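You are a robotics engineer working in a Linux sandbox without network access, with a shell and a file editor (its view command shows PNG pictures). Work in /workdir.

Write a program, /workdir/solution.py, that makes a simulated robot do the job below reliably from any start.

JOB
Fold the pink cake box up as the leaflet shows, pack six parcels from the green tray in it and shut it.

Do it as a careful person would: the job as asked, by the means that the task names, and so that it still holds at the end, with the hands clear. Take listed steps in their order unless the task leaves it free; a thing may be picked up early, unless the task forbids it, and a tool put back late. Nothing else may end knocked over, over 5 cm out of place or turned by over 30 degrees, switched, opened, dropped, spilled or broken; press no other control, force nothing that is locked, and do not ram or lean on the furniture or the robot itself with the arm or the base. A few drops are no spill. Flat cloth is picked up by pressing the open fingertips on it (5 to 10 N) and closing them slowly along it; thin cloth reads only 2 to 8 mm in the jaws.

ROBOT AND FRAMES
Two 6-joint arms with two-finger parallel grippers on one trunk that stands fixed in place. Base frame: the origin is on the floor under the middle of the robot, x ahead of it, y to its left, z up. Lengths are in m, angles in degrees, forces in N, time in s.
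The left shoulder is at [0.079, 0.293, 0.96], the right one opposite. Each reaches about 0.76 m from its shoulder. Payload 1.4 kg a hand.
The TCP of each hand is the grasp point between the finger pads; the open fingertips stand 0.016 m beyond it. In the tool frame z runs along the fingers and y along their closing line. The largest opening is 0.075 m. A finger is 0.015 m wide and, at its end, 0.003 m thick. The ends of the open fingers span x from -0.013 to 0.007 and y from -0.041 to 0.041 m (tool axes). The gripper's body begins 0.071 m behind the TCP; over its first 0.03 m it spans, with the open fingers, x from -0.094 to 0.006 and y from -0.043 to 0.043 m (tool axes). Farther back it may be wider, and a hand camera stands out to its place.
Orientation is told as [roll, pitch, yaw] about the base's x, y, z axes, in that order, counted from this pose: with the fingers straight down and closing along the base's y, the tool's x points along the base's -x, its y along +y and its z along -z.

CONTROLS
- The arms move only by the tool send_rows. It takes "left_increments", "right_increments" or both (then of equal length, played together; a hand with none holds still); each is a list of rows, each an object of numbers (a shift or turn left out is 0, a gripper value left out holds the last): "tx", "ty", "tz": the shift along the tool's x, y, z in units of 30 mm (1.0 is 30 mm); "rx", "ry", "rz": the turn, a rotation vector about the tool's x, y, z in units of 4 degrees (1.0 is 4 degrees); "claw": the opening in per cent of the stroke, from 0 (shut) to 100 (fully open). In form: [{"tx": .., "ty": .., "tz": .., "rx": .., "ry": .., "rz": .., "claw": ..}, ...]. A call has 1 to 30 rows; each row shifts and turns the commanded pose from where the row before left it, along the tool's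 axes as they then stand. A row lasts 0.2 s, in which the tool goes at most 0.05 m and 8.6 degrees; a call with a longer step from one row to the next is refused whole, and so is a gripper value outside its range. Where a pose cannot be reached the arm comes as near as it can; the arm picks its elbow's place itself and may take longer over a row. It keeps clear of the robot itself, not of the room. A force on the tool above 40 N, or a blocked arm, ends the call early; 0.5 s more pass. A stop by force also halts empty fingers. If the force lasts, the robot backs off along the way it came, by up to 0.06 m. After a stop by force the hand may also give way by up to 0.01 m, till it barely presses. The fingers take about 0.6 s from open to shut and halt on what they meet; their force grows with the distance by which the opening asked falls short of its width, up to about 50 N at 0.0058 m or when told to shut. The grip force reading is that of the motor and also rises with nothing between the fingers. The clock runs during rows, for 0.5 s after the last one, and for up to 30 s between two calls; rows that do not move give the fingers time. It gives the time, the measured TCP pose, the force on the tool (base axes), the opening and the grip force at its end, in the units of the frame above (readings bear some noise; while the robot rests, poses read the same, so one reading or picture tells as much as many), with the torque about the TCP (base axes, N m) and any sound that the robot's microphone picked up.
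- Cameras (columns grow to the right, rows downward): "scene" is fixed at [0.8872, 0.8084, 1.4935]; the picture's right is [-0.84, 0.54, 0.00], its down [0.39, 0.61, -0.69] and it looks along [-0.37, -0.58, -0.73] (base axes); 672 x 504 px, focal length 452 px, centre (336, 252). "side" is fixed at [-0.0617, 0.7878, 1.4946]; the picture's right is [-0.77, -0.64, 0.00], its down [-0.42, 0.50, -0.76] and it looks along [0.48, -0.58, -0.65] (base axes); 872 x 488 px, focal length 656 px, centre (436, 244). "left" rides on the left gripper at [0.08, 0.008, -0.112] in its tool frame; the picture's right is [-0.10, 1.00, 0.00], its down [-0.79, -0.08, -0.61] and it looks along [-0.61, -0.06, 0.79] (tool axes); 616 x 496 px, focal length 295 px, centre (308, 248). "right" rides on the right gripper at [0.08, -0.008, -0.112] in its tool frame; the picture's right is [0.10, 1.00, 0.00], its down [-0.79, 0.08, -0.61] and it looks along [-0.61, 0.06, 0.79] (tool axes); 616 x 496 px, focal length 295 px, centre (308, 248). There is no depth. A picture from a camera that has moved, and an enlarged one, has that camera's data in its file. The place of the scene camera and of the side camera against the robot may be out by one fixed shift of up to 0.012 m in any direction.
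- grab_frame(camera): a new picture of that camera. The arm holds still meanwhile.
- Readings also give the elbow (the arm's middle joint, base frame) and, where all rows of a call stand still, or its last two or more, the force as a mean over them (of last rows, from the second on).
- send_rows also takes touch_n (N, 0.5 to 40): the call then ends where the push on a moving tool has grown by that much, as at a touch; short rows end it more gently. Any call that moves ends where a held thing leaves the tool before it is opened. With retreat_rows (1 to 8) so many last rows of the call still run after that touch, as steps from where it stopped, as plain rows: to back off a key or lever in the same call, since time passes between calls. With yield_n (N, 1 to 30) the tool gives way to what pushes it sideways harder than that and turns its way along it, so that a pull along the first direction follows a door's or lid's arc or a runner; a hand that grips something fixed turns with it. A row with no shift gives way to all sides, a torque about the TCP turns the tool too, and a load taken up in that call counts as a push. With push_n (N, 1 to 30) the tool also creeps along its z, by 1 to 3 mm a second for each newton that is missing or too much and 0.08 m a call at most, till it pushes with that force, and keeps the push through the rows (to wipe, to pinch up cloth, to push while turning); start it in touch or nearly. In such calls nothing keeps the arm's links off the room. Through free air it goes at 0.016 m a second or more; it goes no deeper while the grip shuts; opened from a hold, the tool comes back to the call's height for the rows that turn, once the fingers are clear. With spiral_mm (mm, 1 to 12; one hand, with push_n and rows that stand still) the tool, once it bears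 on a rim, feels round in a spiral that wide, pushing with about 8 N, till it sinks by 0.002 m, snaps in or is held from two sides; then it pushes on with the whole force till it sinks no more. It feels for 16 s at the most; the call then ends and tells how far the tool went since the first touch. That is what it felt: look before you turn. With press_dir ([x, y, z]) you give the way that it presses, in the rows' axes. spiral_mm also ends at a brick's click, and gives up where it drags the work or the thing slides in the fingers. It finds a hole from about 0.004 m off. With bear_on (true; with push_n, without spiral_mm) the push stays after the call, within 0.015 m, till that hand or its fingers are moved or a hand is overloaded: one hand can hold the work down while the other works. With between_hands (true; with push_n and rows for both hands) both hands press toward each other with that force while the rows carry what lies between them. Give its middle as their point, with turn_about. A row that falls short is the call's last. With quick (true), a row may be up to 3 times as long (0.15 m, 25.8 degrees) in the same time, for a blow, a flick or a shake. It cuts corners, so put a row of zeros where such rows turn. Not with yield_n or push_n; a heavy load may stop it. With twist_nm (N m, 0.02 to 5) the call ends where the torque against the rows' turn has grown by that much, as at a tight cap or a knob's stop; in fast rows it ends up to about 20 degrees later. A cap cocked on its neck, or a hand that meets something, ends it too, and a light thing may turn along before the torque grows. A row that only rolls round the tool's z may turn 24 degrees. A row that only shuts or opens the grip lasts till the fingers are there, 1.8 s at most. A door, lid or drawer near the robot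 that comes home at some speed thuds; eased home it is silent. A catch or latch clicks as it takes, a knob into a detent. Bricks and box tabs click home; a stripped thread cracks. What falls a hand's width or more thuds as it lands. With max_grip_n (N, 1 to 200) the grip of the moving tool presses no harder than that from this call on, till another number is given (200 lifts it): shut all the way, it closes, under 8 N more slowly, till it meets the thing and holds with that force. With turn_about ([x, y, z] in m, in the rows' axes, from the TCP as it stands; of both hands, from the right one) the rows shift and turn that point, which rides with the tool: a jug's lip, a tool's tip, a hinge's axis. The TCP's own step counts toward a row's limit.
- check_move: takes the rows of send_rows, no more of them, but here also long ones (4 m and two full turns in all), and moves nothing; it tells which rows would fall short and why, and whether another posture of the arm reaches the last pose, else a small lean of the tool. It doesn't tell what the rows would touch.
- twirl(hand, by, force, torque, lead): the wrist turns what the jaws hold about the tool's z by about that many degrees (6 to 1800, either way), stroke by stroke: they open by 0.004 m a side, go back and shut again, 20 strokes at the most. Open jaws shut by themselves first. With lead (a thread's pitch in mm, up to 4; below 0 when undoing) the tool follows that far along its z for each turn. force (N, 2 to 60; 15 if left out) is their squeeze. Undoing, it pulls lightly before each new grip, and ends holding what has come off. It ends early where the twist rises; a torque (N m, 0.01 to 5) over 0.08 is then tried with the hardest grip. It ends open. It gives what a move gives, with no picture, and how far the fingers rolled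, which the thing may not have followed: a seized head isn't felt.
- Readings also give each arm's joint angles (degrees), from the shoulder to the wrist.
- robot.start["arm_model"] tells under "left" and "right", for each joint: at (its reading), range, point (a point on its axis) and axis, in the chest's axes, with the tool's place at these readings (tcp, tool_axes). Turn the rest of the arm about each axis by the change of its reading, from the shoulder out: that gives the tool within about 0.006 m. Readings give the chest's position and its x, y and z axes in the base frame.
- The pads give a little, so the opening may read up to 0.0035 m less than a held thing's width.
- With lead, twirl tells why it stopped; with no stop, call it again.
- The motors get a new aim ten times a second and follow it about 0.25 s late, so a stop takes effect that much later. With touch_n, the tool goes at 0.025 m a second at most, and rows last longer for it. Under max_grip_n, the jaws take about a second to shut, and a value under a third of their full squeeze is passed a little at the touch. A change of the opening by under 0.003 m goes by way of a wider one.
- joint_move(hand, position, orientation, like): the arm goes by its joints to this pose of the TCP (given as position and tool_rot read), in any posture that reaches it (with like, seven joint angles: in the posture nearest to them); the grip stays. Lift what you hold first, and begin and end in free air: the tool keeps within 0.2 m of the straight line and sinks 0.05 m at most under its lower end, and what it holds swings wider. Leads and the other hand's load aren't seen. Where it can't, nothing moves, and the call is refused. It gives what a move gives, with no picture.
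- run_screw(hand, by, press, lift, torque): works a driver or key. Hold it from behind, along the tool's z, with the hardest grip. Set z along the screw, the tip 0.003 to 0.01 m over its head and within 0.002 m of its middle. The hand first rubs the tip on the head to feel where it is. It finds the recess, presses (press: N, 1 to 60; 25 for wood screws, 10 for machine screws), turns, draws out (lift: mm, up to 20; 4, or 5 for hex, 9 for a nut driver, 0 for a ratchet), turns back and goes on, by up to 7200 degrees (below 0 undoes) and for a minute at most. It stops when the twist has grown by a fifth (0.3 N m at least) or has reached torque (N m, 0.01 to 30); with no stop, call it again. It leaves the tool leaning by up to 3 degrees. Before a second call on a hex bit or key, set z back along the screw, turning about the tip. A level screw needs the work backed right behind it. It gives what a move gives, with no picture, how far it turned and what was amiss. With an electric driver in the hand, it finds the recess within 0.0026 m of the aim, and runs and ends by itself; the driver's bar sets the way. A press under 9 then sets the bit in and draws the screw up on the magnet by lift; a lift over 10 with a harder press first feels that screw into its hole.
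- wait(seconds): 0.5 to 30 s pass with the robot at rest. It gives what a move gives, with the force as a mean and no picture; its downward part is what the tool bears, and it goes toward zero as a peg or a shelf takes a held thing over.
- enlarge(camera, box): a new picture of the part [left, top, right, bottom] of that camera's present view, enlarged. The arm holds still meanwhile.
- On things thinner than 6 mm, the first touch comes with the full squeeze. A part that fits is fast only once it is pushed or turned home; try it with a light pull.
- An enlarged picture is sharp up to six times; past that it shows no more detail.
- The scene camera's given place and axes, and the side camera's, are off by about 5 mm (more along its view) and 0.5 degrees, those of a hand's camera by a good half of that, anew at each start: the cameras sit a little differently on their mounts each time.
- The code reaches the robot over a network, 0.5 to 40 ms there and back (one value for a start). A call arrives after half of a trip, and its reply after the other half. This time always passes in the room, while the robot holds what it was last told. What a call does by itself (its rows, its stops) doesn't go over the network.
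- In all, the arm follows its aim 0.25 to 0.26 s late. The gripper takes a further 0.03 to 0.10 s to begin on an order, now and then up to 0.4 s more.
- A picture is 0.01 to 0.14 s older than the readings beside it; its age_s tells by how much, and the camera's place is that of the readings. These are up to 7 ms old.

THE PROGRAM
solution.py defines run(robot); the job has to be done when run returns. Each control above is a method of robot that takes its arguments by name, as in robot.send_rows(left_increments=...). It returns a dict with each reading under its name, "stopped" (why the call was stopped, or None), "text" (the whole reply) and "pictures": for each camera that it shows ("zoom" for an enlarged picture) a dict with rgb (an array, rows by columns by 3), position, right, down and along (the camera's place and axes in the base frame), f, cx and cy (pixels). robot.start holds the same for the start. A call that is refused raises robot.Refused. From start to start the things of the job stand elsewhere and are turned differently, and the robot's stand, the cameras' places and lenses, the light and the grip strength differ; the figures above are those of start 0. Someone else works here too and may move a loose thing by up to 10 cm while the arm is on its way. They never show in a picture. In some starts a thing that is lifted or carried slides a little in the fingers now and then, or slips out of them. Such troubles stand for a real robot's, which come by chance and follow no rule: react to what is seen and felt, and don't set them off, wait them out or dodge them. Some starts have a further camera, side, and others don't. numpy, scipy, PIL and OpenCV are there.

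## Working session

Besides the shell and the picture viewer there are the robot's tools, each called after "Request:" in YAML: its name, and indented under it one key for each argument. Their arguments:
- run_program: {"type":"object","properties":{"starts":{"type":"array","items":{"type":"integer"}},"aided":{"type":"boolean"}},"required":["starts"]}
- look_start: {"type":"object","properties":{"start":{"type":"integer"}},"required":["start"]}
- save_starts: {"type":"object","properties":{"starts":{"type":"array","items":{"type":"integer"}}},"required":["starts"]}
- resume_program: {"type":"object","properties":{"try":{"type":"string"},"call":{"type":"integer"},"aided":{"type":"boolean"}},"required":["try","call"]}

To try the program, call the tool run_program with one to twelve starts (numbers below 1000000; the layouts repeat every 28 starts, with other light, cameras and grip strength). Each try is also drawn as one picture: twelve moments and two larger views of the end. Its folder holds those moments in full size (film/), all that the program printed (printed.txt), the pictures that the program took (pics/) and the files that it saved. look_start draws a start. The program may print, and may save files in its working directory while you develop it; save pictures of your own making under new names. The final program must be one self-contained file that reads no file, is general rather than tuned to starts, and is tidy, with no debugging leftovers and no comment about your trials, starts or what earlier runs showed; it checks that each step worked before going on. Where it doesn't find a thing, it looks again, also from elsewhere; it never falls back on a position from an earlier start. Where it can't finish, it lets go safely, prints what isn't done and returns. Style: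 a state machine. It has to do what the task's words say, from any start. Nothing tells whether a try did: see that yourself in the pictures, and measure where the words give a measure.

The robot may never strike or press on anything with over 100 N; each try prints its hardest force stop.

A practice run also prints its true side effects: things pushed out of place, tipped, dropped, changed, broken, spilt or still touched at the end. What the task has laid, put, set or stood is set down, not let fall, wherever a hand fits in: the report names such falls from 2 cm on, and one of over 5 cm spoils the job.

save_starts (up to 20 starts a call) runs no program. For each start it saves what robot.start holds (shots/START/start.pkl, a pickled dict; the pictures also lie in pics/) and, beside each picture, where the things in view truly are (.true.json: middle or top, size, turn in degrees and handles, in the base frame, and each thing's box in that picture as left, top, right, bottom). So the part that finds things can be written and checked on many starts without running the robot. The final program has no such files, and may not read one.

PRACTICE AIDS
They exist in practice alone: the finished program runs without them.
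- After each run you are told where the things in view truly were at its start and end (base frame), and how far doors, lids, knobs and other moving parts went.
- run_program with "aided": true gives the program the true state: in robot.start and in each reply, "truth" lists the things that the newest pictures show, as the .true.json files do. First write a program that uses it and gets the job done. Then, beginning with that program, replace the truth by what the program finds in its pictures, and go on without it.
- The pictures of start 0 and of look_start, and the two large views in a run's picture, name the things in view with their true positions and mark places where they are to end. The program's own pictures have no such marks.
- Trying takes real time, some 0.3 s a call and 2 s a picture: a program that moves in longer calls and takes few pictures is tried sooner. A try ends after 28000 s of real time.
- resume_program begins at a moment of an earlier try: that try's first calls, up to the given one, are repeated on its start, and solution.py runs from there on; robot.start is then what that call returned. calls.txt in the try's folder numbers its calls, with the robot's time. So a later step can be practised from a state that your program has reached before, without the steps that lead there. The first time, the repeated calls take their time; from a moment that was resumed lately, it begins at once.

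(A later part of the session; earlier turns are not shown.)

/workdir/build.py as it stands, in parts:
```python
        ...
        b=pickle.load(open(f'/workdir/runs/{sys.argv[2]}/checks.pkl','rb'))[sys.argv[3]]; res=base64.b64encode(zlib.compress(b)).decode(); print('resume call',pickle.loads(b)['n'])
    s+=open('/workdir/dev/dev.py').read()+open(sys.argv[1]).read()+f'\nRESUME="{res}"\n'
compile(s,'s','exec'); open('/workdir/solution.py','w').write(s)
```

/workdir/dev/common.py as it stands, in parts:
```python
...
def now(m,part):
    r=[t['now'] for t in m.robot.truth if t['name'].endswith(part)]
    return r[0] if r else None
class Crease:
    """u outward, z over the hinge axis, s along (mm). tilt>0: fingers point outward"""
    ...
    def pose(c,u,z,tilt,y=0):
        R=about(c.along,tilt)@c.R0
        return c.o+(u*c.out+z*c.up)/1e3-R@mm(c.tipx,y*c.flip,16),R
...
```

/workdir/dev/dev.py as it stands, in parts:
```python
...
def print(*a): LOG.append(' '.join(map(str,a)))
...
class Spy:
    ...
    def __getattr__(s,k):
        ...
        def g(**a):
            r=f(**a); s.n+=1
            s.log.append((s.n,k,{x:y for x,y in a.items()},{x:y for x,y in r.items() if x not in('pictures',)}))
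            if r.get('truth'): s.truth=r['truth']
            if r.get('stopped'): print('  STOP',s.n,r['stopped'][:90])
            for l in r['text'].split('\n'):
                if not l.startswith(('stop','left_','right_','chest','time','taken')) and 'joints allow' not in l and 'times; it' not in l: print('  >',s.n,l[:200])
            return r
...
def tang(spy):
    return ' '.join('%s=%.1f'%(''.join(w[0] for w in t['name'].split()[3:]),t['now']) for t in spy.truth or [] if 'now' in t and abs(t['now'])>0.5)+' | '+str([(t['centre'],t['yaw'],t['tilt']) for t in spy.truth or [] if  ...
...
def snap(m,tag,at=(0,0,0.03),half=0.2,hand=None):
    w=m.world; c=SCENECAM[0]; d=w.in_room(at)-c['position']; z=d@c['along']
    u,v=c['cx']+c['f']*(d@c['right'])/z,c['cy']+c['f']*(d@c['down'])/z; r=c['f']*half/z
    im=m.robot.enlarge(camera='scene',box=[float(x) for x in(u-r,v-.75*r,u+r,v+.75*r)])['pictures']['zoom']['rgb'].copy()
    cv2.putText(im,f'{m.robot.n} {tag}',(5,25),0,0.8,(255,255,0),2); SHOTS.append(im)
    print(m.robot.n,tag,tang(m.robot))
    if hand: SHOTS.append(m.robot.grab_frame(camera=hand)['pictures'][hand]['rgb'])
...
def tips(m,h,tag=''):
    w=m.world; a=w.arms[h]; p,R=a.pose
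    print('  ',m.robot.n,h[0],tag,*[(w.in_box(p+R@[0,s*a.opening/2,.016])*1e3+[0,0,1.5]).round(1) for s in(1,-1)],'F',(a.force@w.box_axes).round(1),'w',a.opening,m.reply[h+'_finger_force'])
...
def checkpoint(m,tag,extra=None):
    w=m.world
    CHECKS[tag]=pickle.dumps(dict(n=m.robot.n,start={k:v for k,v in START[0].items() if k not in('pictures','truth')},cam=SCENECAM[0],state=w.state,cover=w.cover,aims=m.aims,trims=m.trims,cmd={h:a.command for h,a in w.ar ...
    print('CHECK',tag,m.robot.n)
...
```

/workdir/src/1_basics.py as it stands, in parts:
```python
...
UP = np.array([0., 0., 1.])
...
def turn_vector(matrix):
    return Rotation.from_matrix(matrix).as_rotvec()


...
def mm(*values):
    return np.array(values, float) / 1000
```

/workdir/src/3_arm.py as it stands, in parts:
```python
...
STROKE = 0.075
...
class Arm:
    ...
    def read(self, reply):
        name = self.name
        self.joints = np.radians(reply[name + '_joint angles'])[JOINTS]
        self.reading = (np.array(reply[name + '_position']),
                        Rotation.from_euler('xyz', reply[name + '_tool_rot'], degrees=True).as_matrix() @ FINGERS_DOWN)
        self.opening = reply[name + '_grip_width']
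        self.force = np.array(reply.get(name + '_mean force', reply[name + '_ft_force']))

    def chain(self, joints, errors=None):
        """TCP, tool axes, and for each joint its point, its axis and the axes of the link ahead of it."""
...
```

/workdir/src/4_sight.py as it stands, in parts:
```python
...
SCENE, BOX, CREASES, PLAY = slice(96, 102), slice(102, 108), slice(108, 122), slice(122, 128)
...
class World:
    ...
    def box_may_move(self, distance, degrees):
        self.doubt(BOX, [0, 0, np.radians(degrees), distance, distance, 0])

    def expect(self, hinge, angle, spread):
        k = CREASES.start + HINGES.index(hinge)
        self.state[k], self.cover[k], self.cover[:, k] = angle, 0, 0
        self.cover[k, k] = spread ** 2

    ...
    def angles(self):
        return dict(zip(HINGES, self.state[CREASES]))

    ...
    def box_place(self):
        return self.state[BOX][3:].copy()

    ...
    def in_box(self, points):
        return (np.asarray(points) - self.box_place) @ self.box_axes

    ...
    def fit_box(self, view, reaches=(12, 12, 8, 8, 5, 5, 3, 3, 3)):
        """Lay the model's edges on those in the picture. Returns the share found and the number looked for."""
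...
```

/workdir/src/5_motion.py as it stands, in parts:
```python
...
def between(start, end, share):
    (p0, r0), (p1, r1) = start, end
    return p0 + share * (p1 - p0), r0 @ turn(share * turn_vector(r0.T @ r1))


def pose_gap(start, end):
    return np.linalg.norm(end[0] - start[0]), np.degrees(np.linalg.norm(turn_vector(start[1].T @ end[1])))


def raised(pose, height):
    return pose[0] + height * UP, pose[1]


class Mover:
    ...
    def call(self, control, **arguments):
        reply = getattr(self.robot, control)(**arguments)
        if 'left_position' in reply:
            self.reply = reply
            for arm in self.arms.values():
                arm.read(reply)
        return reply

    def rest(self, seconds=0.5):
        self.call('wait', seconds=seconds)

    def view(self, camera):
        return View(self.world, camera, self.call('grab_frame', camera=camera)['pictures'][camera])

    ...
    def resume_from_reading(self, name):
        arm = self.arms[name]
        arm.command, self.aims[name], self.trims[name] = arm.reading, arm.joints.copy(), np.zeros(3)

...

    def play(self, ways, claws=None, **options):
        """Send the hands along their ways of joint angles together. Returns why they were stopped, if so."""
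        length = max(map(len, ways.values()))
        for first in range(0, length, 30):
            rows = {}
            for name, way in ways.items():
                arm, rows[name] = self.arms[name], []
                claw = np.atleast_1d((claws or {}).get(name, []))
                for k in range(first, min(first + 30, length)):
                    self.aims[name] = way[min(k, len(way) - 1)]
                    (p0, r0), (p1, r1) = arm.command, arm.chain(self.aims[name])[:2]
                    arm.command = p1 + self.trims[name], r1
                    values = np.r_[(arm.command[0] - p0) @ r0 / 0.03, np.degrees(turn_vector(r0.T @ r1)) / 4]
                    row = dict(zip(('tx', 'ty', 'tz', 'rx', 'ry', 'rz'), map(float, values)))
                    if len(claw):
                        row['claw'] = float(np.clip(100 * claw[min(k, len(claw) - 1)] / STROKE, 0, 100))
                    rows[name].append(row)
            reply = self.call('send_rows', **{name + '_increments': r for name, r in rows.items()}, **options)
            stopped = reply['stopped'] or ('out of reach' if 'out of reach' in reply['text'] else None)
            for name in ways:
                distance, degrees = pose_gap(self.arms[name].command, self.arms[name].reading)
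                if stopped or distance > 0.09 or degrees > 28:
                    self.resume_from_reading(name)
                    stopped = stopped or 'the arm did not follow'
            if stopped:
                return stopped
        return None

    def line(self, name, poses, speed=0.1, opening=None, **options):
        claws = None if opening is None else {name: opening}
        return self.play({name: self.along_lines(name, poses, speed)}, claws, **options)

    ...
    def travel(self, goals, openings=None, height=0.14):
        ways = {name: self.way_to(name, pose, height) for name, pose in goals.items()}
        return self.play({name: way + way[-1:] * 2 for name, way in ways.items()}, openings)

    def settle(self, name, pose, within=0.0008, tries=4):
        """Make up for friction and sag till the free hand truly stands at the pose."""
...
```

View /workdir/pics/shots0.png

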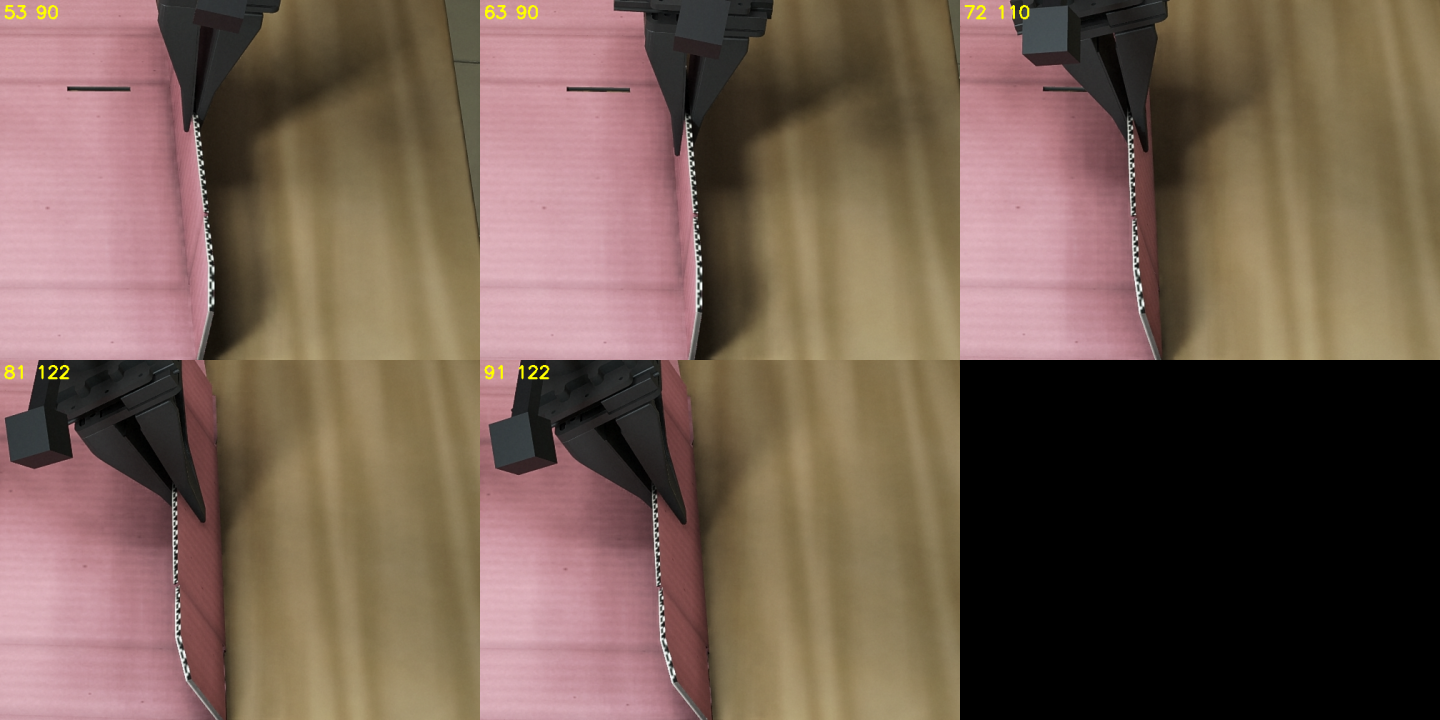

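View /workdir/runs/004_start7/a.png

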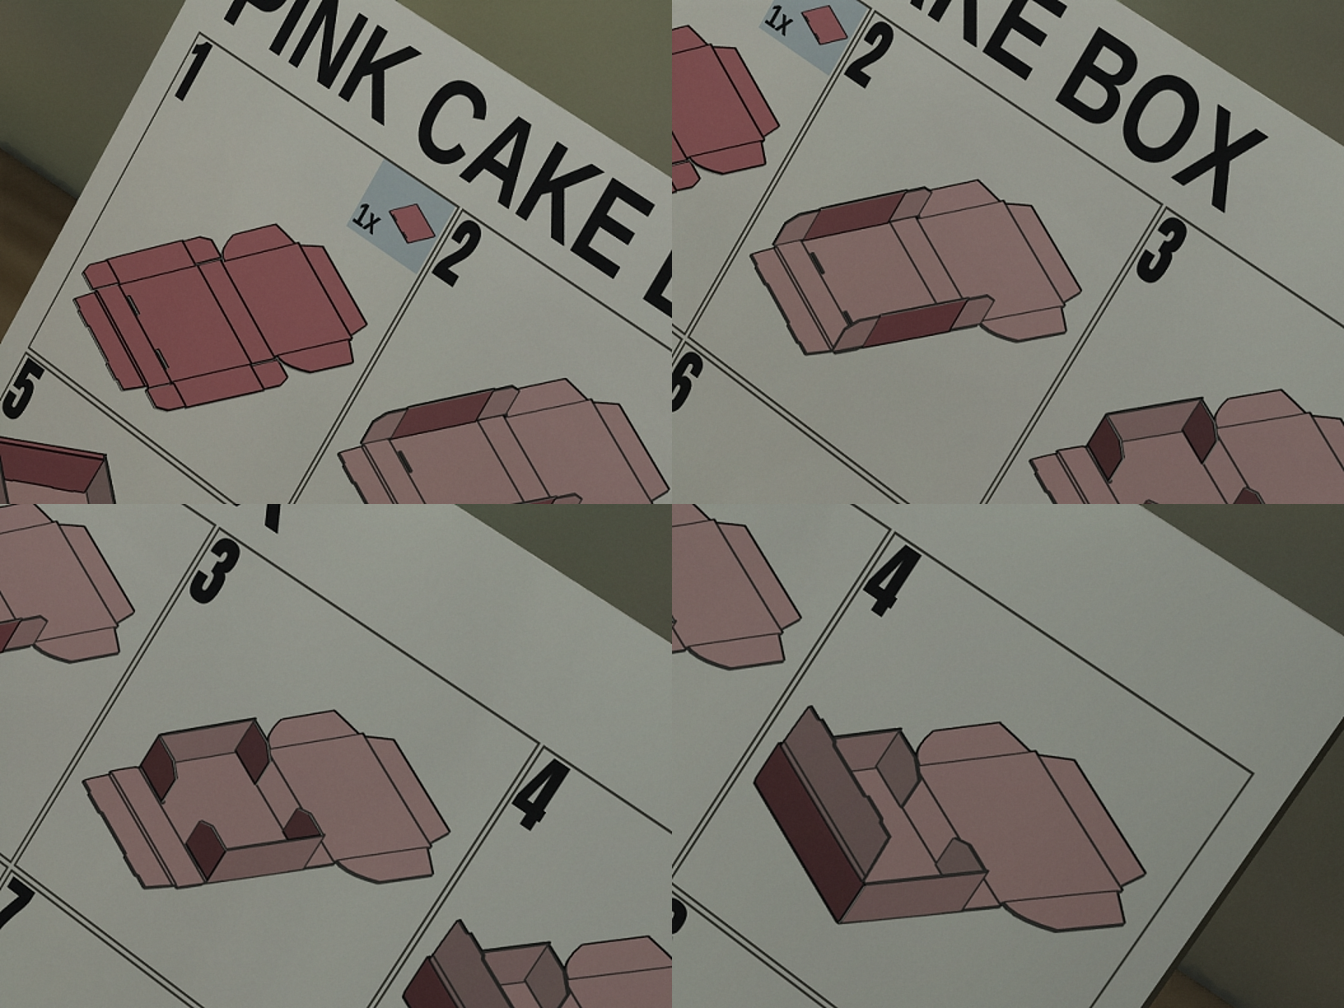

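```bash
cd /workdir && cat > /tmp/l.py <<'E'
import json,glob
for s in range(28):
    T=[]
    for f in glob.glob(f'shots/{s}/pics/*.true.json'):
        d=json.load(open(f)); T+= d if isinstance(d,list) else d.get('things',d)
    b=[t for t in T if t['name']=='pink cake box'][0]; tr=[t for t in T if t['name']=='green tray']
    import pickle
    st=pickle.load(open(f'shots/{s}/start.pkl','rb'))
    oth=sorted(set(t['name'] for t in T if not t['name'].startswith(('pink','parcel','green'))))
    print(s,b['centre'][:2],b['yaw'],'tray',tr[0]['centre'][:2] if tr else None,tr[0]['yaw'] if tr else None,list(st['pictures']),oth)
E
python3 /tmp/l.py
```

```text
0 [0.498, 0.286] -14.0 tray None None ['scene', 'right', 'left', 'side'] []
1 [0.459, 0.176] -11.0 tray [0.442, -0.198] -147.0 ['scene', 'right', 'left', 'side'] []
2 [0.454, 0.184] -11.0 tray [0.42, -0.148] -108.0 ['scene', 'right', 'left', 'side'] []
3 [0.398, 0.195] 12.0 tray [0.412, -0.172] 109.0 ['scene', 'right', 'left', 'side'] []
4 [0.453, 0.014] -5.0 tray None None ['scene', 'right', 'left', 'side'] []
5 [0.504, 0.245] 14.0 tray [0.519, -0.115] -16.0 ['scene', 'right', 'left', 'side'] []
6 [0.482, 0.17] -11.0 tray [0.363, -0.282] -20.0 ['scene', 'right', 'left', 'side'] []
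7 [0.383, 0.287] 20.0 tray None None ['scene', 'right', 'left', 'side'] []
8 [0.491, 0.158] 8.0 tray None None ['scene', 'right', 'left', 'side'] []
9 [0.481, 0.121] 20.0 tray None None ['scene', 'right', 'left', 'side'] []
10 [0.439, 0.249] 8.0 tray None None ['scene', 'right', 'left', 'side'] []
11 [0.465, 0.177] 7.0 tray [0.442, -0.221] 179.0 ['scene', 'right', 'left', 'side'] []
12 [0.479, 0.197] 22.0 tray [0.48, -0.211] -47.0 ['scene', 'right', 'left', 'side'] []
13 [0.495, 0.188] 33.0 tray None None ['scene', 'right', 'left', 'side'] []
14 [0.518, 0.198] 15.0 tray None None ['scene', 'right', 'left', 'side'] []
15 [0.492, 0.197] 3.0 tray [0.415, -0.198] 119.0 ['scene', 'right', 'left', 'side'] []
16 [0.401, 0.187] -23.0 tray [0.464, -0.208] -139.0 ['scene', 'right', 'left', 'side'] []
17 [0.433, 0.171] 10.0 tray [0.477, -0.205] 56.0 ['scene', 'right', 'left', 'side'] []
18 [0.433, 0.112] 5.0 tray [0.399, -0.268] 86.0 ['scene', 'right', 'left', 'side'] []
19 [0.469, 0.139] -3.0 tray [0.52, -0.257] 39.0 ['scene', 'right', 'left', 'side'] []
20 [0.45, 0.181] 6.0 tray [0.449, -0.196] -129.0 ['scene', 'right', 'left', 'side'] []
21 [0.451, 0.208] -28.0 tray None None ['scene', 'right', 'left', 'side'] []
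22 [0.524, 0.177] -20.0 tray None None ['scene', 'right', 'left', 'side'] []
23 [0.549, 0.25] 37.0 tray [0.622, -0.097] -87.0 ['scene', 'right', 'left', 'side'] []
24 [0.459, 0.185] -6.0 tray [0.493, -0.247] 35.0 ['scene', 'right', 'left', 'side'] []
25 [0.396, 0.288] 9.0 tray None None ['scene', 'right', 'left', 'side'] []
26 [0.505, 0.315] -27.0 tray None None ['scene', 'right', 'left', 'side'] []
27 [0.436, 0.223] 6.0 tray [0.471, -0.169] -158.0 ['scene', 'right', 'left', 'side'] []
```

```bash
cd /workdir
python3 - <<'E'
import pickle,numpy as np
np.set_printoptions(suppress=True,precision=4,linewidth=200)
for s in (18,0):
  st=pickle.load(open(f'/workdir/shots/{s}/start.pkl','rb'))
  for h in ('left','right')[:1+(s==18)]:
    m=st['arm_model'][h]
    for k in m: print(h,k,np.array(m[k]).tolist())
E
cat dev/e7.py; cat runs/022_start18/log.txt | cut -c1-160
```

```text
left at [49.59, 28.13, 0.0, 79.78, 71.65, 90.22, 48.93]
left range [[-148.0, 173.0], [-88.0, 118.0], [0.0, 0.0], [2.0, 175.0], [-88.0, 88.0], [2.0, 178.0], [-118.0, 118.0]]
left point [[0.06, 0.3, -0.0409], [0.0729, 0.2848, 0.0], [0.0729, 0.2848, 0.0], [0.1536, 0.19, 0.2328], [0.3167, -0.0016, 0.2146], [0.3427, -0.0321, 0.1409], [0.3174, -0.0021, 0.1053]]
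left axis [[0.0, 0.0, -1.0], [0.7614, 0.6482, 0.0], [0.0, 0.0, 0.0], [0.7614, 0.6482, 0.0], [0.7614, 0.6482, 0.0], [0.6482, -0.7614, 0.0077], [-0.0079, 0.0034, 1.0]]
left slides [False, False, False, False, False, False, False]
left tcp [0.2744, -0.002, -0.0261]
left tool_axes [[-0.9999, 0.0115, -0.0079], [0.0116, 0.9999, -0.0033], [0.0079, -0.0034, -1.0]]
right at [11.68, 7.59, 0.0, 88.53, 83.53, 89.56, 11.21]
right range [[-148.0, 173.0], [-88.0, 118.0], [0.0, 0.0], [2.0, 175.0], [-88.0, 88.0], [2.0, 178.0], [-118.0, 118.0]]
right point [[0.06, -0.3, -0.0409], [0.0796, -0.2959, 0.0], [0.0796, -0.2959, 0.0], [0.1137, -0.2889, 0.2617], [0.3586, -0.2382, 0.2952], [0.3977, -0.2302, 0.2214], [0.3592, -0.2379, 0.1859]]
right axis [[0.0, 0.0, 1.0], [-0.2025, 0.9793, 0.0], [0.0, 0.0, 0.0], [-0.2025, 0.9793, 0.0], [-0.2025, 0.9793, 0.0], [-0.9793, -0.2025, -0.0059], [0.0042, 0.0087, -1.0]]
right slides [False, False, False, False, False, False, False]
right tcp [0.3157, -0.2371, 0.0547]
right tool_axes [[-1.0, -0.0082, -0.0043], [-0.0082, 0.9999, 0.0087], [0.0042, 0.0087, -1.0]]
left at [21.31, 21.35, 0.0, 89.54, 68.67, 90.47, 20.68]
left range [[-148.0, 173.0], [-88.0, 118.0], [0.0, 0.0], [2.0, 175.0], [-88.0, 88.0], [2.0, 178.0], [-118.0, 118.0]]
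left point [[0.06, 0.3, -0.0409], [0.0786, 0.2927, 0.0], [0.0786, 0.2927, 0.0], [0.1681, 0.2578, 0.2459], [0.4013, 0.1668, 0.2146], [0.4387, 0.1523, 0.1409], [0.4022, 0.1668, 0.1053]]
left axis [[0.0, 0.0, -1.0], [0.3635, 0.9316, 0.0], [0.0, 0.0, 0.0], [0.3635, 0.9316, 0.0], [0.3635, 0.9316, 0.0], [0.9316, -0.3635, 0.0078], [-0.0102, -0.0049, 0.9999]]
left slides [False, False, False, False, False, False, False]
left tcp [0.3596, 0.1679, -0.0261]
left tool_axes [[-0.9999, 0.0111, -0.0102], [0.011, 0.9999, 0.005], [0.0102, 0.0049, -0.9999]]
def experiment(m,extra):
    w=m.world; h='left'; L=49.05
    for name,part,uA,F,S,flip,s,pitch in (('near','left side',-20,28,18,-1,0,0),):
        c=Crease(w,name,s,pitch,flip); at=w.in_box(c.o)
        op=L-uA+5
        P=lambda z:c.pose(uA-1,1.5+z,-2.2,-op/2)
        A=lambda op,k=1:(-UP*F*k,mm(0,-flip*(op/2+1.5),16))
        m.travel({h:P(15)},{h:op/1e3},height=0.1); m.settle(h,P(6))
        rows(m,h,[P(3),P(0),P(0),P(0),P(0)],push=[A(op,k) for k in(0,.2,.6,1,1)]); c.tips(m,h,'pressed'); joints(m,h)
        p,op=span(c,L,0,uA,0)
        rows(m,h,[p]*7,[0],[A(op)],max_grip_n=S); c.tips(m,h,'shut')
        for tt in ((3,7,12,17,22,27),(32,37,42,47)):
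            SS=[span(c,L,t,uA+t/12,0) for t in tt]; p,op=SS[-1]; rows(m,h,[x[0] for x in SS],None,[A(x[1]) for x in SS]); c.tips(m,h,str(tt[-1])); joints(m,h)
        rows(m,h,[p,raised(p,.003)],[75],[A(op,.5),A(op,0)],max_grip_n=200); m.line(h,[(p[0]-.03*p[1][:,2]+.02*UP,p[1])]); c.tips(m,h,'released')
        checkpoint(m,name)
   32 l pressed A [-15.   -2.5] [59.5 -4.4] s 3.9 tilt -1.5 F [-1.8 30.3] w 0.0746 0.2  
  STOP 33 stopped in row 3 (left hand): the force on the tool passed its limit at 40 N (the readings are from after the stop); the commanded pose is now the mea
  > 33 stops so far: 1, the hardest at 40 N
  > 33 stopped in row 3 (left hand): the force on the tool passed its limit at 40 N (the readings are from after the stop); the commanded pose is now the measur
   33 l shut A [-15.4   2.2] [53.5 -0.5] s 1.3 tilt -2.3 F [ 1.6 31.5] w 0.069 2.7  
  > 34 stops so far: 1, the hardest at 40 N
   34 l top A [-17.2  -5. ] [39.7 32.8] s 2.3 tilt 33.6 F [-1.6 33.2] w 0.0683 0.0 ls=1.6 
  > 35 stops so far: 1, the hardest at 40 N
   35 l open A [-15.8   3.8] [45.9 45. ] s 1.1 tilt 33.7 F [0.8 4.8] w 0.0742 0.1 ls=1.4 
  > 36 stops so far: 1, the hardest at 40 N
   36 l released A [-15.2  31.7] [46.4 73.1] s 1.8 tilt 33.9 F [-0.3 -1.6] w 0.0742 0.1 ls=1.4 
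  > 37 stops so far: 1, the hardest at 40 N
  > 38 stops so far: 1, the hardest at 40 N
  > 39 stops so far: 1, the hardest at 40 N
  > 40 stops so far: 1, the hardest at 40 N
  > 41 stops so far: 1, the hardest at 40 N
  > 42 stops so far: 1, the hardest at 40 N
   42 l pressed A [-16.5  -1.3] [57.4 -3.3] s 2.7 tilt -1.6 F [-2.  31.2] w 0.0739 0.1 ls=1.3 
  > 43 stops so far: 1, the hardest at 40 N
   43 l shut A [-16.1  -2.2] [56.7 -3.9] s 3.3 tilt -1.4 F [ 4.4 29.3] w 0.0729 15.0 ls=1.3 
  > 44 stops so far: 1, the hardest at 40 N
   44 l top A [-18.   -0.6] [33.3 34.2] s 0.6 tilt 34.2 F [-2.  29.5] w 0.062 6.6 ls=55.5 
  > 45 stops so far: 1, the hardest at 40 N
   45 l open A [-14.7   5.5] [45.8 47.3] s 0.4 tilt 34.6 F [-1.2  0.6] w 0.0736 0.1 ls=23.5 
  > 46 stops so far: 1, the hardest at 40 N
   46 l released A [-20.2  35.2] [41.1 76.4] s -1.9 tilt 34.0 F [-1.1 -1.7] w 0.0739 0.0 ls=23.5 
CHECK lifted 46
47 lifted ls=23.5 | [([0.428, 0.115, 0.721], 5.0, 0)]
  > 48 stops so far: 1, the hardest at 40 N
   48 l around A [ 3.1 27.7] [39.5  3.2] s 4.3 tilt -34.0 F [0.8 1.7] w 0.0439 0.1 ls=23.5 
  > 49 stops so far: 1, the hardest at 40 N
   49 l pinched A [10.9 21.2] [16.9 17.1] s 2.5 tilt -34.4 F [0.8 0. ] w 0.0073 8.8 ls=28.2 
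50 pinched ls=28.2 | [([0.453, 0.119, 0.721], 7.0, 0)]
  > 51 stops so far: 1, the hardest at 40 N
   51 l swung 70 A [-1.3 26.5] [ 5.8 23.8] s -1.1 tilt -21.0 F [0.2 0.7] w 0.0076 9.2 ls=38.8 
52 70 ls=38.8 | [([0.463, 0.118, 0.722], 7.0, 0)]
  > 53 stops so far: 1, the hardest at 40 N
   53 l open A [-22.   34.2] [34.2 13.9] s 0.3 tilt -19.9 F [0.2 0.4] w 0.0597 0.0 ls=24.3 
  > 54 stops so far: 1, the hardest at 40 N
   54 l 3s A [-21.9  34.1] [34.3 13.8] s 0.4 tilt -19.9 F [-0.1  0. ] w 0.0597 0.0 ls=24.3 
  STOP 55 stopped in row 5 (left hand): the force on the tool passed its limit at 48 N (the readings are from after the stop); the commanded pose is now the mea
  > 55 left hand out of reach, approached as far as the arm can: row 5 (row 5: the arm would meet the robot's body; short by 0.005 m and 6.0 degrees)
  > 55 stops so far: 2, the hardest at 48 N
  > 55 stopped in row 5 (left hand): the force on the tool passed its limit at 48 N (the readings are from after the stop); the commanded pose is now the measur
  > 56 stops so far: 2, the hardest at 48 N
le "solution.py", line 584, in call
    reply = getattr(self.robot, control)(**arguments)
  File "solution.py", line 708, in g
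    r=f(**a); s.n+=1
           ~~~~~~~~~~~~^^
Refused: row 1 steps farther than a row can; nothing moved
```

```bash
cd /workdir && python3 - <<'E'
s=open('src/5_motion.py').read()
old=s[s.index("    def play(self"):s.index("    def line(self")]
new='''    def rows_to(self, name, joints, claw):
        """The row that takes the commanded pose to these joint angles."""
        arm, self.aims[name] = self.arms[name], joints
        (p0, r0), (p1, r1) = arm.command, arm.chain(joints)[:2]
        distance, degrees = pose_gap((p0, r0), (p1 + self.trims[name], r1))
        p1, r1 = arm.command = between((p0, r0), (p1 + self.trims[name], r1), 1 / max(1, distance / 0.049, degrees / 8.5))
        values = np.r_[(p1 - p0) @ r0 / 0.03, np.degrees(turn_vector(r0.T @ r1)) / 4]
        row = dict(zip(('tx', 'ty', 'tz', 'rx', 'ry', 'rz'), map(float, values)))
        if claw is not None:
            row['claw'] = float(np.clip(100 * claw / STROKE, 0, 100))
        return row

    def play(self, ways, claws=None, **options):
        """Send the hands along their ways of joint angles together. Returns why they were stopped, if so."""
        length = max(map(len, ways.values()))
        claws = {name: np.atleast_1d(claw) for name, claw in (claws or {}).items()}
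        for first in range(0, length, 30):
            rows = {name + '_increments': [self.rows_to(name, held(way, k), held(claws.get(name, [None]), k))
                                           for k in range(first, min(first + 30, length))] for name, way in ways.items()}
            reply = self.call('send_rows', **rows, **options)
            stopped = reply['stopped'] or ('out of reach' if 'out of reach' in reply['text'] else None)
            for name in ways:
                distance, degrees = pose_gap(self.arms[name].command, self.arms[name].reading)
                if stopped or distance > 0.09 or degrees > 28:
                    self.resume_from_reading(name)
                    stopped = stopped or 'the arm did not follow'
            if stopped:
                return stopped
        return None

'''
s=s.replace(old,new).replace('''def raised(''','''def held(values, k):
    return values[min(k, len(values) - 1)]


def raised(''')
open('src/5_motion.py','w').write(s)
s=open('dev/dev.py').read()
s=s.replace("'time','taken')","'time','taken','stops')")
s=s.replace("if not l.startswith(('stop','left_'","if not l.startswith(('stop','left_'")
open('dev/dev.py','w').write(s)
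E
grep -n "startswith" dev/dev.py
cat >> dev/common.py <<'E'

def cs(a): return np.array([np.cos(np.radians(a)),np.sin(np.radians(a))])
def contact(L,th,t,uA):
    A=np.array([-uA,1.5+3*max(0,np.sin(np.radians(t)))]); nu=cs(th-90); E=L*cs(th)+1.5*nu
    if th>90+t: return (1.5-A@nu)/(cs(t)@nu),99,A
    return (E-A)@cs(t),(E-A)@cs(t+90),A
def nip(m,h,c,L,a,goal,tmax=32,F=18,hold=0,slip=40,uA=None,log=6):
    uA=uA or min(48,70-L*cs(a)[0]); op,d0,_=contact(L,a,0,uA)
    P=lambda z:c.pose(-uA,1.5+z,0,-37)
    A=lambda op,k=1:(-UP*F*k,mm(c.tipx,-c.flip*(op/2+1.5),16))
    m.travel({h:P(L+10)},{h:.074},height=0.1); m.settle(h,P(L*cs(a)[1]+8),.001)
    m.line(h,[P(5)]); rows(m,h,[P(2),P(0),P(0),P(0),P(0)],push=[A(74,k) for k in(0,.2,.6,1,1)]); c.tips(m,h,'pressed')
    path=[];t=0;claw=74
    for th in np.linspace(a,goal,int((goal-a)/3)+2):
        ts=np.arange(t,tmax+.1,.25); ok=[x for x in ts if contact(L,th,x,uA)[1]<=d0]
        tn=ok[0] if ok else tmax
        if not ok and th-tmax<slip and th<90: break
        if th>90: tn=min(tmax,t+1.5)
        t=min(tn,t+3); op,_,a2=contact(L,th,t,uA)
        if op-1.5<=claw-3.2: claw=op-1.5
        path.append((th,c.pose(*a2,t,-claw/2),claw))
    n=int(np.ceil(len(path)/log))
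    for k in range(0,len(path),n):
        pp=path[k:k+n]; rows(m,h,[x[1] for x in pp],[x[2] for x in pp],[A(x[2]) for x in pp]); c.tips(m,h,'%.0f'%pp[-1][0])
    if hold: m.rest(hold); c.tips(m,h,'held')
    if goal>120: snap(m,'over',m.world.in_box(c.o),.13)
    ops=np.linspace(claw,74,max(2,int((74-claw)/8)))[1:]
    rows(m,h,[c.pose(*a2,t,-x/2) for x in ops],list(ops),[A(x) for x in ops]); c.tips(m,h,'open')
    p=c.pose(*a2,t,-37); rows(m,h,[p,p,raised(p,.004)],None,[A(74,k) for k in(.6,.2,0)])
    m.line(h,[c.pose(-uA+10,60,t/2,-37)]); c.tips(m,h,'released')
def refit(m,h,**ang):
    w=m.world; m.rest(); w.box_may_move(.005,2)
    for k,v in ang.items(): w.expect(k.replace('_',' '),v,4)
    f=w.fit_box(m.view(h)); print('   fit %.2f %d'%f,w.box_place*1e3,'%.1f'%np.degrees(w.state[BOX][2]),{k:round(float(v),1) for k,v in w.angles.items() if abs(v)>2},tang(m.robot))
E
cat > dev/e9.py <<'E'
def experiment(m,extra):
    w=m.world; h='left'; L=49.05
    refit(m,h,near=23)
    nip(m,h,Crease(w,'near',0,0,-1),L,w.angles['near'],100,slip=30,log=5)
    refit(m,h,near=now(m,'left side'))
    nip(m,h,Crease(w,'near',0,0,-1),L,w.angles['near'],148,hold=10,log=5)
    refit(m,h,near=now(m,'left side'))
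    snap(m,'end')
    checkpoint(m,'near')
E
./b e9 022_start18 lifted
```

```text
18:                if not l.startswith(('stop','left_','right_','chest','time','taken','stops')) and 'joints allow' not in l and 'times; it' not in l: print('  >',s.n,l[:200])
resume call 46
```

Request:
resume_program:
  try: "runs/022_start18"
  call: 46
  aided: true

```text
start 18: the program ran to its end; ended at 133 s after 34 calls; force stops 0; side effects: none; picture: runs/024_start18/film.png
truly, at the start (base frame, m): pink cake box middle [0.433, 0.112, 0.721], turned 5.0 degrees; parcel middle [0.474, -0.32, 0.733], turned 89.0 degrees; pink cake box inside top [0.433, 0.114, 0.723], turned 5.0 degrees; parcel middle [0.481, -0.227, 0.733], turned 82.0 degrees; parcel middle [0.396, -0.315, 0.733], turned 84.0 degrees; parcel middle [0.403, -0.221, 0.733], turned 91.0 degrees; parcel middle [0.318, -0.309, 0.733], turned 88.0 degrees; parcel middle [0.325, -0.215, 0.733], turned 83.0 degrees; pink cake box left front ear middle [0.324, -0.01, 0.721], turned to -0.0 degrees (shut 90.0, open 0.0); pink cake box left side middle [0.315, 0.102, 0.721], turned to 0.0 degrees (shut 90.0, open 0.0); pink cake box front wall middle [0.443, 0.001, 0.721], turned to -0.0 degrees (shut 90.0, open 0.0); pink cake box wall top middle [0.445, -0.026, 0.721], turned to -0.0 degrees (shut 90.0, open 0.0); pink cake box inner wall middle [0.448, -0.054, 0.721], turned to -0.0 degrees (shut 90.0, open 0.0); pink cake box left back ear middle [0.305, 0.212, 0.721], turned to 0.0 degrees (shut 90.0, open 0.0); green tray middle [0.399, -0.268, 0.726], turned 86.0 degrees; pink cake box back wall middle [0.424, 0.223, 0.721], turned to -0.0 degrees (shut 90.0, open 0.0)
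truly, at the end (base frame, m): pink cake box middle [0.439, 0.117, 0.721], turned 6.0 degrees; parcel middle [0.474, -0.32, 0.733], turned 89.0 degrees; pink cake box inside top [0.439, 0.119, 0.723], turned 6.0 degrees; parcel middle [0.481, -0.227, 0.733], turned 82.0 degrees; parcel middle [0.396, -0.315, 0.733], turned 84.0 degrees; parcel middle [0.403, -0.221, 0.733], turned 91.0 degrees; parcel middle [0.318, -0.309, 0.733], turned 88.0 degrees; parcel middle [0.325, -0.215, 0.733], turned 83.0 degrees; pink cake box left side middle [0.322, 0.106, 0.732], turned to 25.2 degrees (shut 90.0, open 0.0); pink cake box left back ear middle [0.312, 0.216, 0.732], turned to 0.1 degrees (shut 90.0, open 0.0); pink cake box left front ear middle [0.333, -0.006, 0.732], turned to 0.0 degrees (shut 90.0, open 0.0); pink cake box back wall middle [0.428, 0.228, 0.721], turned to -0.0 degrees (shut 90.0, open 0.0); pink cake box front wall middle [0.449, 0.007, 0.722], turned to 0.2 degrees (shut 90.0, open 0.0); pink cake box wall top middle [0.452, -0.021, 0.722], turned to -0.0 degrees (shut 90.0, open 0.0); pink cake box inner wall middle [0.455, -0.048, 0.722], turned to -0.0 degrees (shut 90.0, open 0.0); pink cake box left lid wing middle [0.309, 0.326, 0.722], turned to 0.2 degrees (shut 90.0, open 0.0)
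truly, parts that move: pink cake box left front ear turns from 90 (shut) to 0 (open) degrees: -0 at the start, -0 to -0 on the way, 0 at the end; pink cake box left side turns from 90 (shut) to 0 (open) degrees: 0 at the start, 0 to 55.3 on the way, 25.2 at the end; pink cake box front wall turns from 90 (shut) to 0 (open) degrees: -0 at the start, -0 to 0.5 on the way, 0.2 at the end; pink cake box wall top turns from 90 (shut) to 0 (open) degrees: -0 at the start, -0 to -0 on the way, -0 at the end; pink cake box inner wall turns from 90 (shut) to 0 (open) degrees: -0 at the start, -0 to -0 on the way, -0 at the end; pink cake box left back ear turns from 90 (shut) to 0 (open) degrees: 0 at the start, 0 to 0.1 on the way, 0.1 at the end; pink cake box back wall turns from 90 (shut) to 0 (open) degrees: -0 at the start, -0 to 0.2 on the way, -0 at the end; pink cake box right side turns from 90 (shut) to 0 (open) degrees: 0.1 at the start, 0.1 to 0.1 on the way, 0.1 at the end
```

```bash
cd /workdir && ./p
```

```text
/workdir/runs/024_start18
   fit 0.94 126 [421.08 113.96 721.5 ] 4.8 {'near': 22.9} ls=23.5 | [([0.428, 0.115, 0.721], 5.0, 0)]
   53 l pressed A [-22.2  -0.3] [51.1  1.5] s 3.2 tilt 1.4 F [ 3.4 26.5] w 0.0733 0.1 ls=23.5 
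   54 l 38 A [-23.9   0.7] [44.  12.7] s 1.4 tilt 10.0 F [ 1.8 23.7] w 0.069 0.1 ls=28.3 
   55 l 56 A [-22.4   0.9] [35.3 23.6] s 0.7 tilt 21.5 F [ 1.6 21. ] w 0.062 2.8 ls=43.6 
   56 l 73 A [-22.2   0.7] [25.9 31.5] s 0.2 tilt 32.7 F [ 1.9 19.3] w 0.0571 0.0 ls=55.3 
   57 l 91 A [-17.8   0.8] [20.7 27.5] s -0.5 tilt 34.7 F [ 4.4 16.4] w 0.0469 0.2 ls=42.1 
   58 l 100 A [-15.    3.3] [18.6 27.3] s 0.1 tilt 35.6 F [ 4.7 16.8] w 0.0413 20.5 ls=42.5 
   59 l open A [-17.    0.9] [43.2 43.2] s -0.8 tilt 35.1 F [-2.8 17.7] w 0.0736 0.1 ls=25.3 
   61 l released A [-10.1  56.7] [60.1 80.7] s 1.2 tilt 18.8 F [-2.7 -0.9] w 0.0742 0.0 ls=25.3 
   fit 0.12 135 [422.92 118.78 721.5 ] 5.7 {'near': 26.0} ls=25.3 | [([0.443, 0.119, 0.722], 6.0, 0)]
   67 l pressed A [-24.2   0.2] [50.   1.8] s 1.5 tilt 1.2 F [ 2.5 25.4] w 0.0742 0.0 ls=25.3 
   68 l 50 A [-25.9   0.9] [37.2 17.6] s 0.2 tilt 14.9 F [ 1.3 22.8] w 0.0653 0.0 ls=25.3 
   69 l 77 A [-26.8   0.8] [19.5 28.1] s -0.6 tilt 30.5 F [ 1.5 19.3] w 0.0538 0.0 ls=25.3 
   70 l 103 A [-25.7   0.6] [ 5.9 20.9] s -1.1 tilt 32.7 F [ 1.5 17.3] w 0.0376 0.1 ls=25.3 
   71 l 130 A [-24.    0.6] [-8. 11.] s -1.2 tilt 33.0 F [ 2.5 16.7] w 0.0191 0.2 ls=25.3 
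   72 l 148 A [-23.3   0.3] [-13.6   6.6] s -1.2 tilt 33.0 F [ 2.6 17.7] w 0.0116 0.2 ls=25.3 
   73 l held A [-23.2   0.4] [-13.5   6.7] s -1.2 tilt 33.1 F [ 1.2 17.6] w 0.0116 0.0 ls=25.2 
74 over ls=25.2 | [([0.438, 0.117, 0.721], 6.0, 0)]
   75 l open A [-22.1   0.9] [38.3 41.8] s -2.7 tilt 34.1 F [-4.5 17.7] w 0.0729 0.0 ls=25.2 
   77 l released A [-11.4  56.1] [58.5 79.1] s 0.6 tilt 18.1 F [-3.3 -0.8] w 0.0736 0.0 ls=25.2 
   fit 0.97 135 [432.01 117.94 721.5 ] 5.6 {'near': 25.1} ls=25.2 | [([0.439, 0.117, 0.721], 6.0, 0)]
80 end ls=25.2 | [([0.439, 0.117, 0.721], 6.0, 0)]
CHECK near 80
```

```bash
cd /workdir && cat > dev/tr.py <<'E'
import pickle,sys,glob
d=sorted(glob.glob('/workdir/runs/'+(sys.argv[1] if len(sys.argv)>1 else '')+'*'))[-1]
for n,k,a,r in pickle.load(open(d+'/log.pkl','rb')):
    T=r.get('truth') or []
    b=[t for t in T if t['name']=='pink cake box']
    print(n,k[:4],r.get('time'),len(a.get('left_increments',a.get('right_increments',[]))),b and (b[0]['centre'],b[0]['yaw'],b[0]['tilt']),' '.join('%s=%.1f'%(''.join(w[0] for w in t['name'].split()[3:]),t['now']) for t in T if 'now' in t and abs(t['now'])>.5),r.get('left_position'))
E
python3 dev/tr.py 024 | sed -n 4,16p;  python3 dev/tr.py 024 | sed -n 19,30p; python3 dev/tr.py 022 | sed -n 11,17p
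```

```text
50 send 83.9 3 ([0.428, 0.115, 0.721], 5.0, 0) ls=23.5 [0.3181, 0.0968, 0.7651]
51 send 84.8 2 ([0.428, 0.115, 0.721], 5.0, 0) ls=23.5 [0.3181, 0.0969, 0.7643]
52 send 85.7 2 ([0.428, 0.115, 0.721], 5.0, 0) ls=23.5 [0.3159, 0.0979, 0.7415]
53 send 87.2 5 ([0.428, 0.115, 0.721], 5.0, 0) ls=23.5 [0.3153, 0.0997, 0.7359]
54 send 89.0 6 ([0.427, 0.115, 0.721], 5.0, 0) ls=28.3 [0.3222, 0.0988, 0.7415]
55 send 91.3 6 ([0.429, 0.115, 0.721], 5.0, 0) ls=43.6 [0.3285, 0.0996, 0.7459]
56 send 93.0 6 ([0.43, 0.115, 0.721], 5.0, 0) ls=55.3 [0.3353, 0.1006, 0.7482]
57 send 94.7 6 ([0.44, 0.118, 0.721], 6.0, 0) ls=42.1 [0.3361, 0.1003, 0.746]
58 send 95.9 3 ([0.441, 0.118, 0.721], 6.0, 0) ls=42.5 [0.3358, 0.1008, 0.747]
59 send 97.0 3 ([0.441, 0.118, 0.721], 6.0, 0) ls=25.3 [0.3245, 0.099, 0.7539]
60 send 98.2 3 ([0.443, 0.119, 0.721], 6.0, 0) ls=25.3 [0.3257, 0.1008, 0.7579]
61 send 99.3 3 ([0.443, 0.119, 0.722], 6.0, 0) ls=25.3 [0.3092, 0.0985, 0.8028]
62 wait 100.4 0 ([0.443, 0.119, 0.722], 6.0, 0) ls=25.3 [0.3125, 0.0976, 0.8013]
65 send 103.5 3 ([0.443, 0.119, 0.722], 6.0, 0) ls=25.3 [0.3212, 0.1002, 0.7668]
66 send 104.5 2 ([0.443, 0.119, 0.722], 6.0, 0) ls=25.3 [0.3207, 0.1001, 0.7435]
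67 send 106.0 5 ([0.443, 0.119, 0.721], 6.0, 0) ls=25.3 [0.319, 0.1016, 0.7363]
68 send 108.4 9 ([0.443, 0.119, 0.721], 6.0, 0) ls=25.3 [0.33, 0.1019, 0.7436]
69 send 110.7 9 ([0.442, 0.119, 0.721], 6.0, 0) ls=25.3 [0.3426, 0.1038, 0.7469]
70 send 113.0 9 ([0.441, 0.118, 0.721], 6.0, 0) ls=25.3 [0.3492, 0.1043, 0.7428]
71 send 115.4 9 ([0.439, 0.117, 0.721], 6.0, 0) ls=25.3 [0.3554, 0.105, 0.7378]
72 send 117.6 6 ([0.438, 0.117, 0.721], 6.0, 0) ls=25.3 [0.3579, 0.1054, 0.7355]
73 wait 128.1 0 ([0.438, 0.117, 0.721], 6.0, 0) ls=25.2 [0.3578, 0.1054, 0.7356]
74 enla None 0 ([0.438, 0.117, 0.721], 6.0, 0) ls=25.2 None
75 send 129.9 6 ([0.438, 0.117, 0.721], 6.0, 0) ls=25.2 [0.3316, 0.101, 0.7533]
76 send 131.0 3 ([0.439, 0.117, 0.721], 6.0, 0) ls=25.2 [0.3307, 0.1018, 0.7573]
40 send 68.9 2 ([0.428, 0.114, 0.721], 5.0, 0) ls=1.4 [0.3202, 0.0946, 0.7408]
41 send 69.8 2 ([0.428, 0.114, 0.722], 5.0, 0) ls=1.4 [0.3204, 0.0949, 0.7411]
42 send 71.8 7 ([0.428, 0.114, 0.721], 5.0, 0) ls=1.3 [0.3154, 0.0979, 0.7331]
43 send 73.5 6 ([0.428, 0.114, 0.721], 5.0, 0) ls=1.3 [0.3156, 0.0984, 0.7323]
44 send 76.3 11 ([0.428, 0.114, 0.721], 5.0, 0) ls=55.5 [0.3367, 0.1003, 0.7483]
45 send 78.2 6 ([0.428, 0.115, 0.721], 5.0, 0) ls=23.5 [0.3289, 0.0994, 0.7579]
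46 send 79.1 2 ([0.428, 0.115, 0.721], 5.0, 0) ls=23.5 [0.3342, 0.0976, 0.7875]
```

View /workdir/pics/shots0.png

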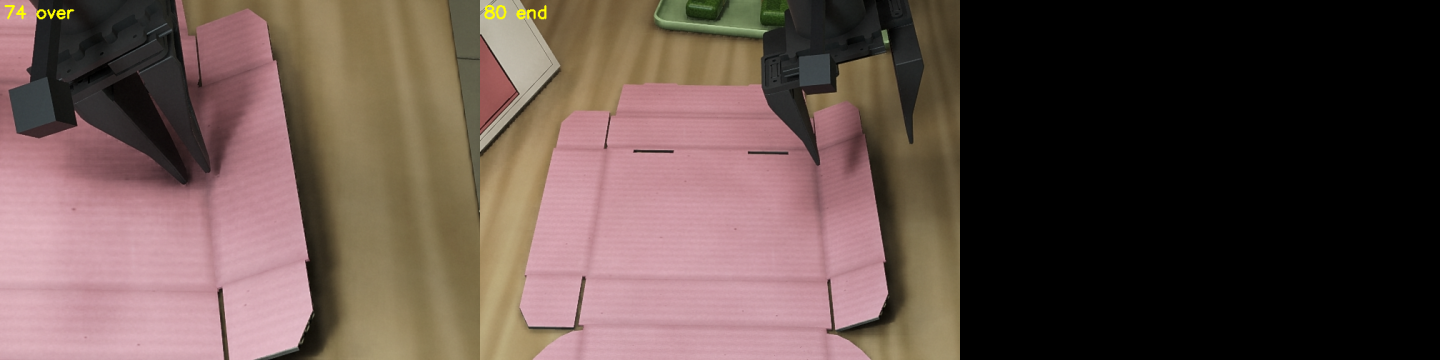

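```bash
cd /workdir
python3 - <<'E'
s=open('dev/common.py').read()
s=s[:s.index('def nip(')]
s+='''
def plan_nip(L,a,goal,tmax,uA,over,slip):
    d0=contact(L,a,0,uA)[1]+(1.5 if a<3 else 0); path=[]; t=0
    for th in np.linspace(a,goal,int((goal-a)/5)+2):
        u=uA-over*min(1,(th-a)/40)
        ok=[x for x in np.arange(t,tmax+.1,.25) if contact(L,th,x,u)[1]<=d0]
        if not ok and th-tmax<slip and th<90: break
        t=min(ok[0] if ok else tmax,t+5) if th<=90 else min(tmax,t+3)
        op,_,a2=contact(L,th,t,u); path.append((th,t,op,a2))
    return path
def nip(m,h,c,L,a,goal,tmax=35,F=22,S=12,hold=0,slip=45,uA=None,log=2,over=3,floor=7):
    uA=uA or min(48,69-L*cs(a)[0]); t0=-3.5 if a<4 else 0
    P=lambda z:c.pose(-uA,1.5+z,t0,-37)
    A=lambda op,k=1,b=0:(-UP*F*k,mm(c.tipx,-c.flip*(op/2+1.5)*(1-2*b),16))
    b=.3 if t0 else 0
    m.travel({h:P(L*cs(a)[1]+25)},{h:.074},height=0.1); m.settle(h,P(L*cs(a)[1]+8),.001)
    m.line(h,[P(5)]); rows(m,h,[P(2),P(0),P(0),P(0),P(0)],push=[A(74,k,b) for k in(0,.2,.6,1,1)]); c.tips(m,h,'pressed')
    path=plan_nip(L,a,goal,tmax,uA,over,slip); op=path[0][2]
    rows(m,h,[c.pose(-uA,1.5,t0,-op/2)]*5,[op-floor],[A(op,1,b)],max_grip_n=S); c.tips(m,h,'shut')
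    claws=[];claw=op-floor
    for th,t,op,a2 in path:
        want=op-np.interp(th,[75,110],[floor,1])
        if want<=claw-3.2: claw=want
        claws.append(claw)
    n=int(np.ceil(len(path)/log))
    for k in range(0,len(path),n):
        pp=path[k:k+n]; rows(m,h,[c.pose(*x[3],x[1],-x[2]/2) for x in pp],claws[k:k+n],[A(x[2]) for x in pp],max_grip_n=S if pp[0][0]<85 else 40); c.tips(m,h,'%.0f/%.0f'%(pp[-1][0],claws[k:k+n][-1]))
    if hold: m.rest(hold); c.tips(m,h,'held')
    if th>120: snap(m,'over',m.world.in_box(c.o),.13)
    ops=np.linspace(op,74,max(3,int((74-op)/8)))[1:]
    p=c.pose(*a2,t,-37)
    rows(m,h,[c.pose(*a2,t,-x/2) for x in ops]+[p,p,p,raised(p,.004)],list(ops),[A(x) for x in ops]+[A(74,k) for k in(1,.6,.2,0)],max_grip_n=200)
    m.line(h,[c.pose(-uA+5,60,t/2,-37)]); c.tips(m,h,'released')
OFF=[np.array([-.0069,-.001])]
SHORT={'near':'left side','far':'right side','near wing':'left lid wing','far wing':'right lid wing','rim':'wall top','inner':'inner wall','front':'front wall','back':'back wall','near front ear':'left front ear','far front ear':'right front ear','near back ear':'left back ear','far back ear':'right back ear','lid':'box lid','tuck':'tuck'}
def refit(m,h,**ang):
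    w=m.world; m.rest(); w.box_may_move(.003,1)
    t=[t for t in m.robot.truth if t['name']=='pink cake box'][0]; w.state[BOX][3:5]=t['centre'][:2]+OFF[0]; w.state[BOX][2]=np.radians(t['yaw'])
    for k,v in ang.items(): w.expect(k.replace('_',' '),v,6)
    for k,v in SHORT.items():
        if now(m,v) is not None: w.expect(k,now(m,v),1)
    f=w.fit_box(m.view(h)); print('   fit %.2f %d'%f,(w.box_place[:2]-t['centre'][:2])*1e3,t['centre'],'%.1f'%np.degrees(w.state[BOX][2]),{k:round(float(v),1) for k,v in w.angles.items() if abs(v)>2})
'''
open('dev/common.py','w').write(s)
E
cat > dev/e9.py <<'E'
def experiment(m,extra):
    w=m.world; h='left'; L=49.05
    refit(m,h)
    for k in range(5):
        a=w.angles['near']
        if a>85: break
        nip(m,h,Crease(w,'near',0,0,-1),L,a,148,hold=10 if a>28 else 0,log=4 if a>28 else 2,S=14 if a<10 else 10)
        refit(m,h)
    checkpoint(m,'near')
E
./b e9 008_start18 cal
```

```text
resume call 29
```

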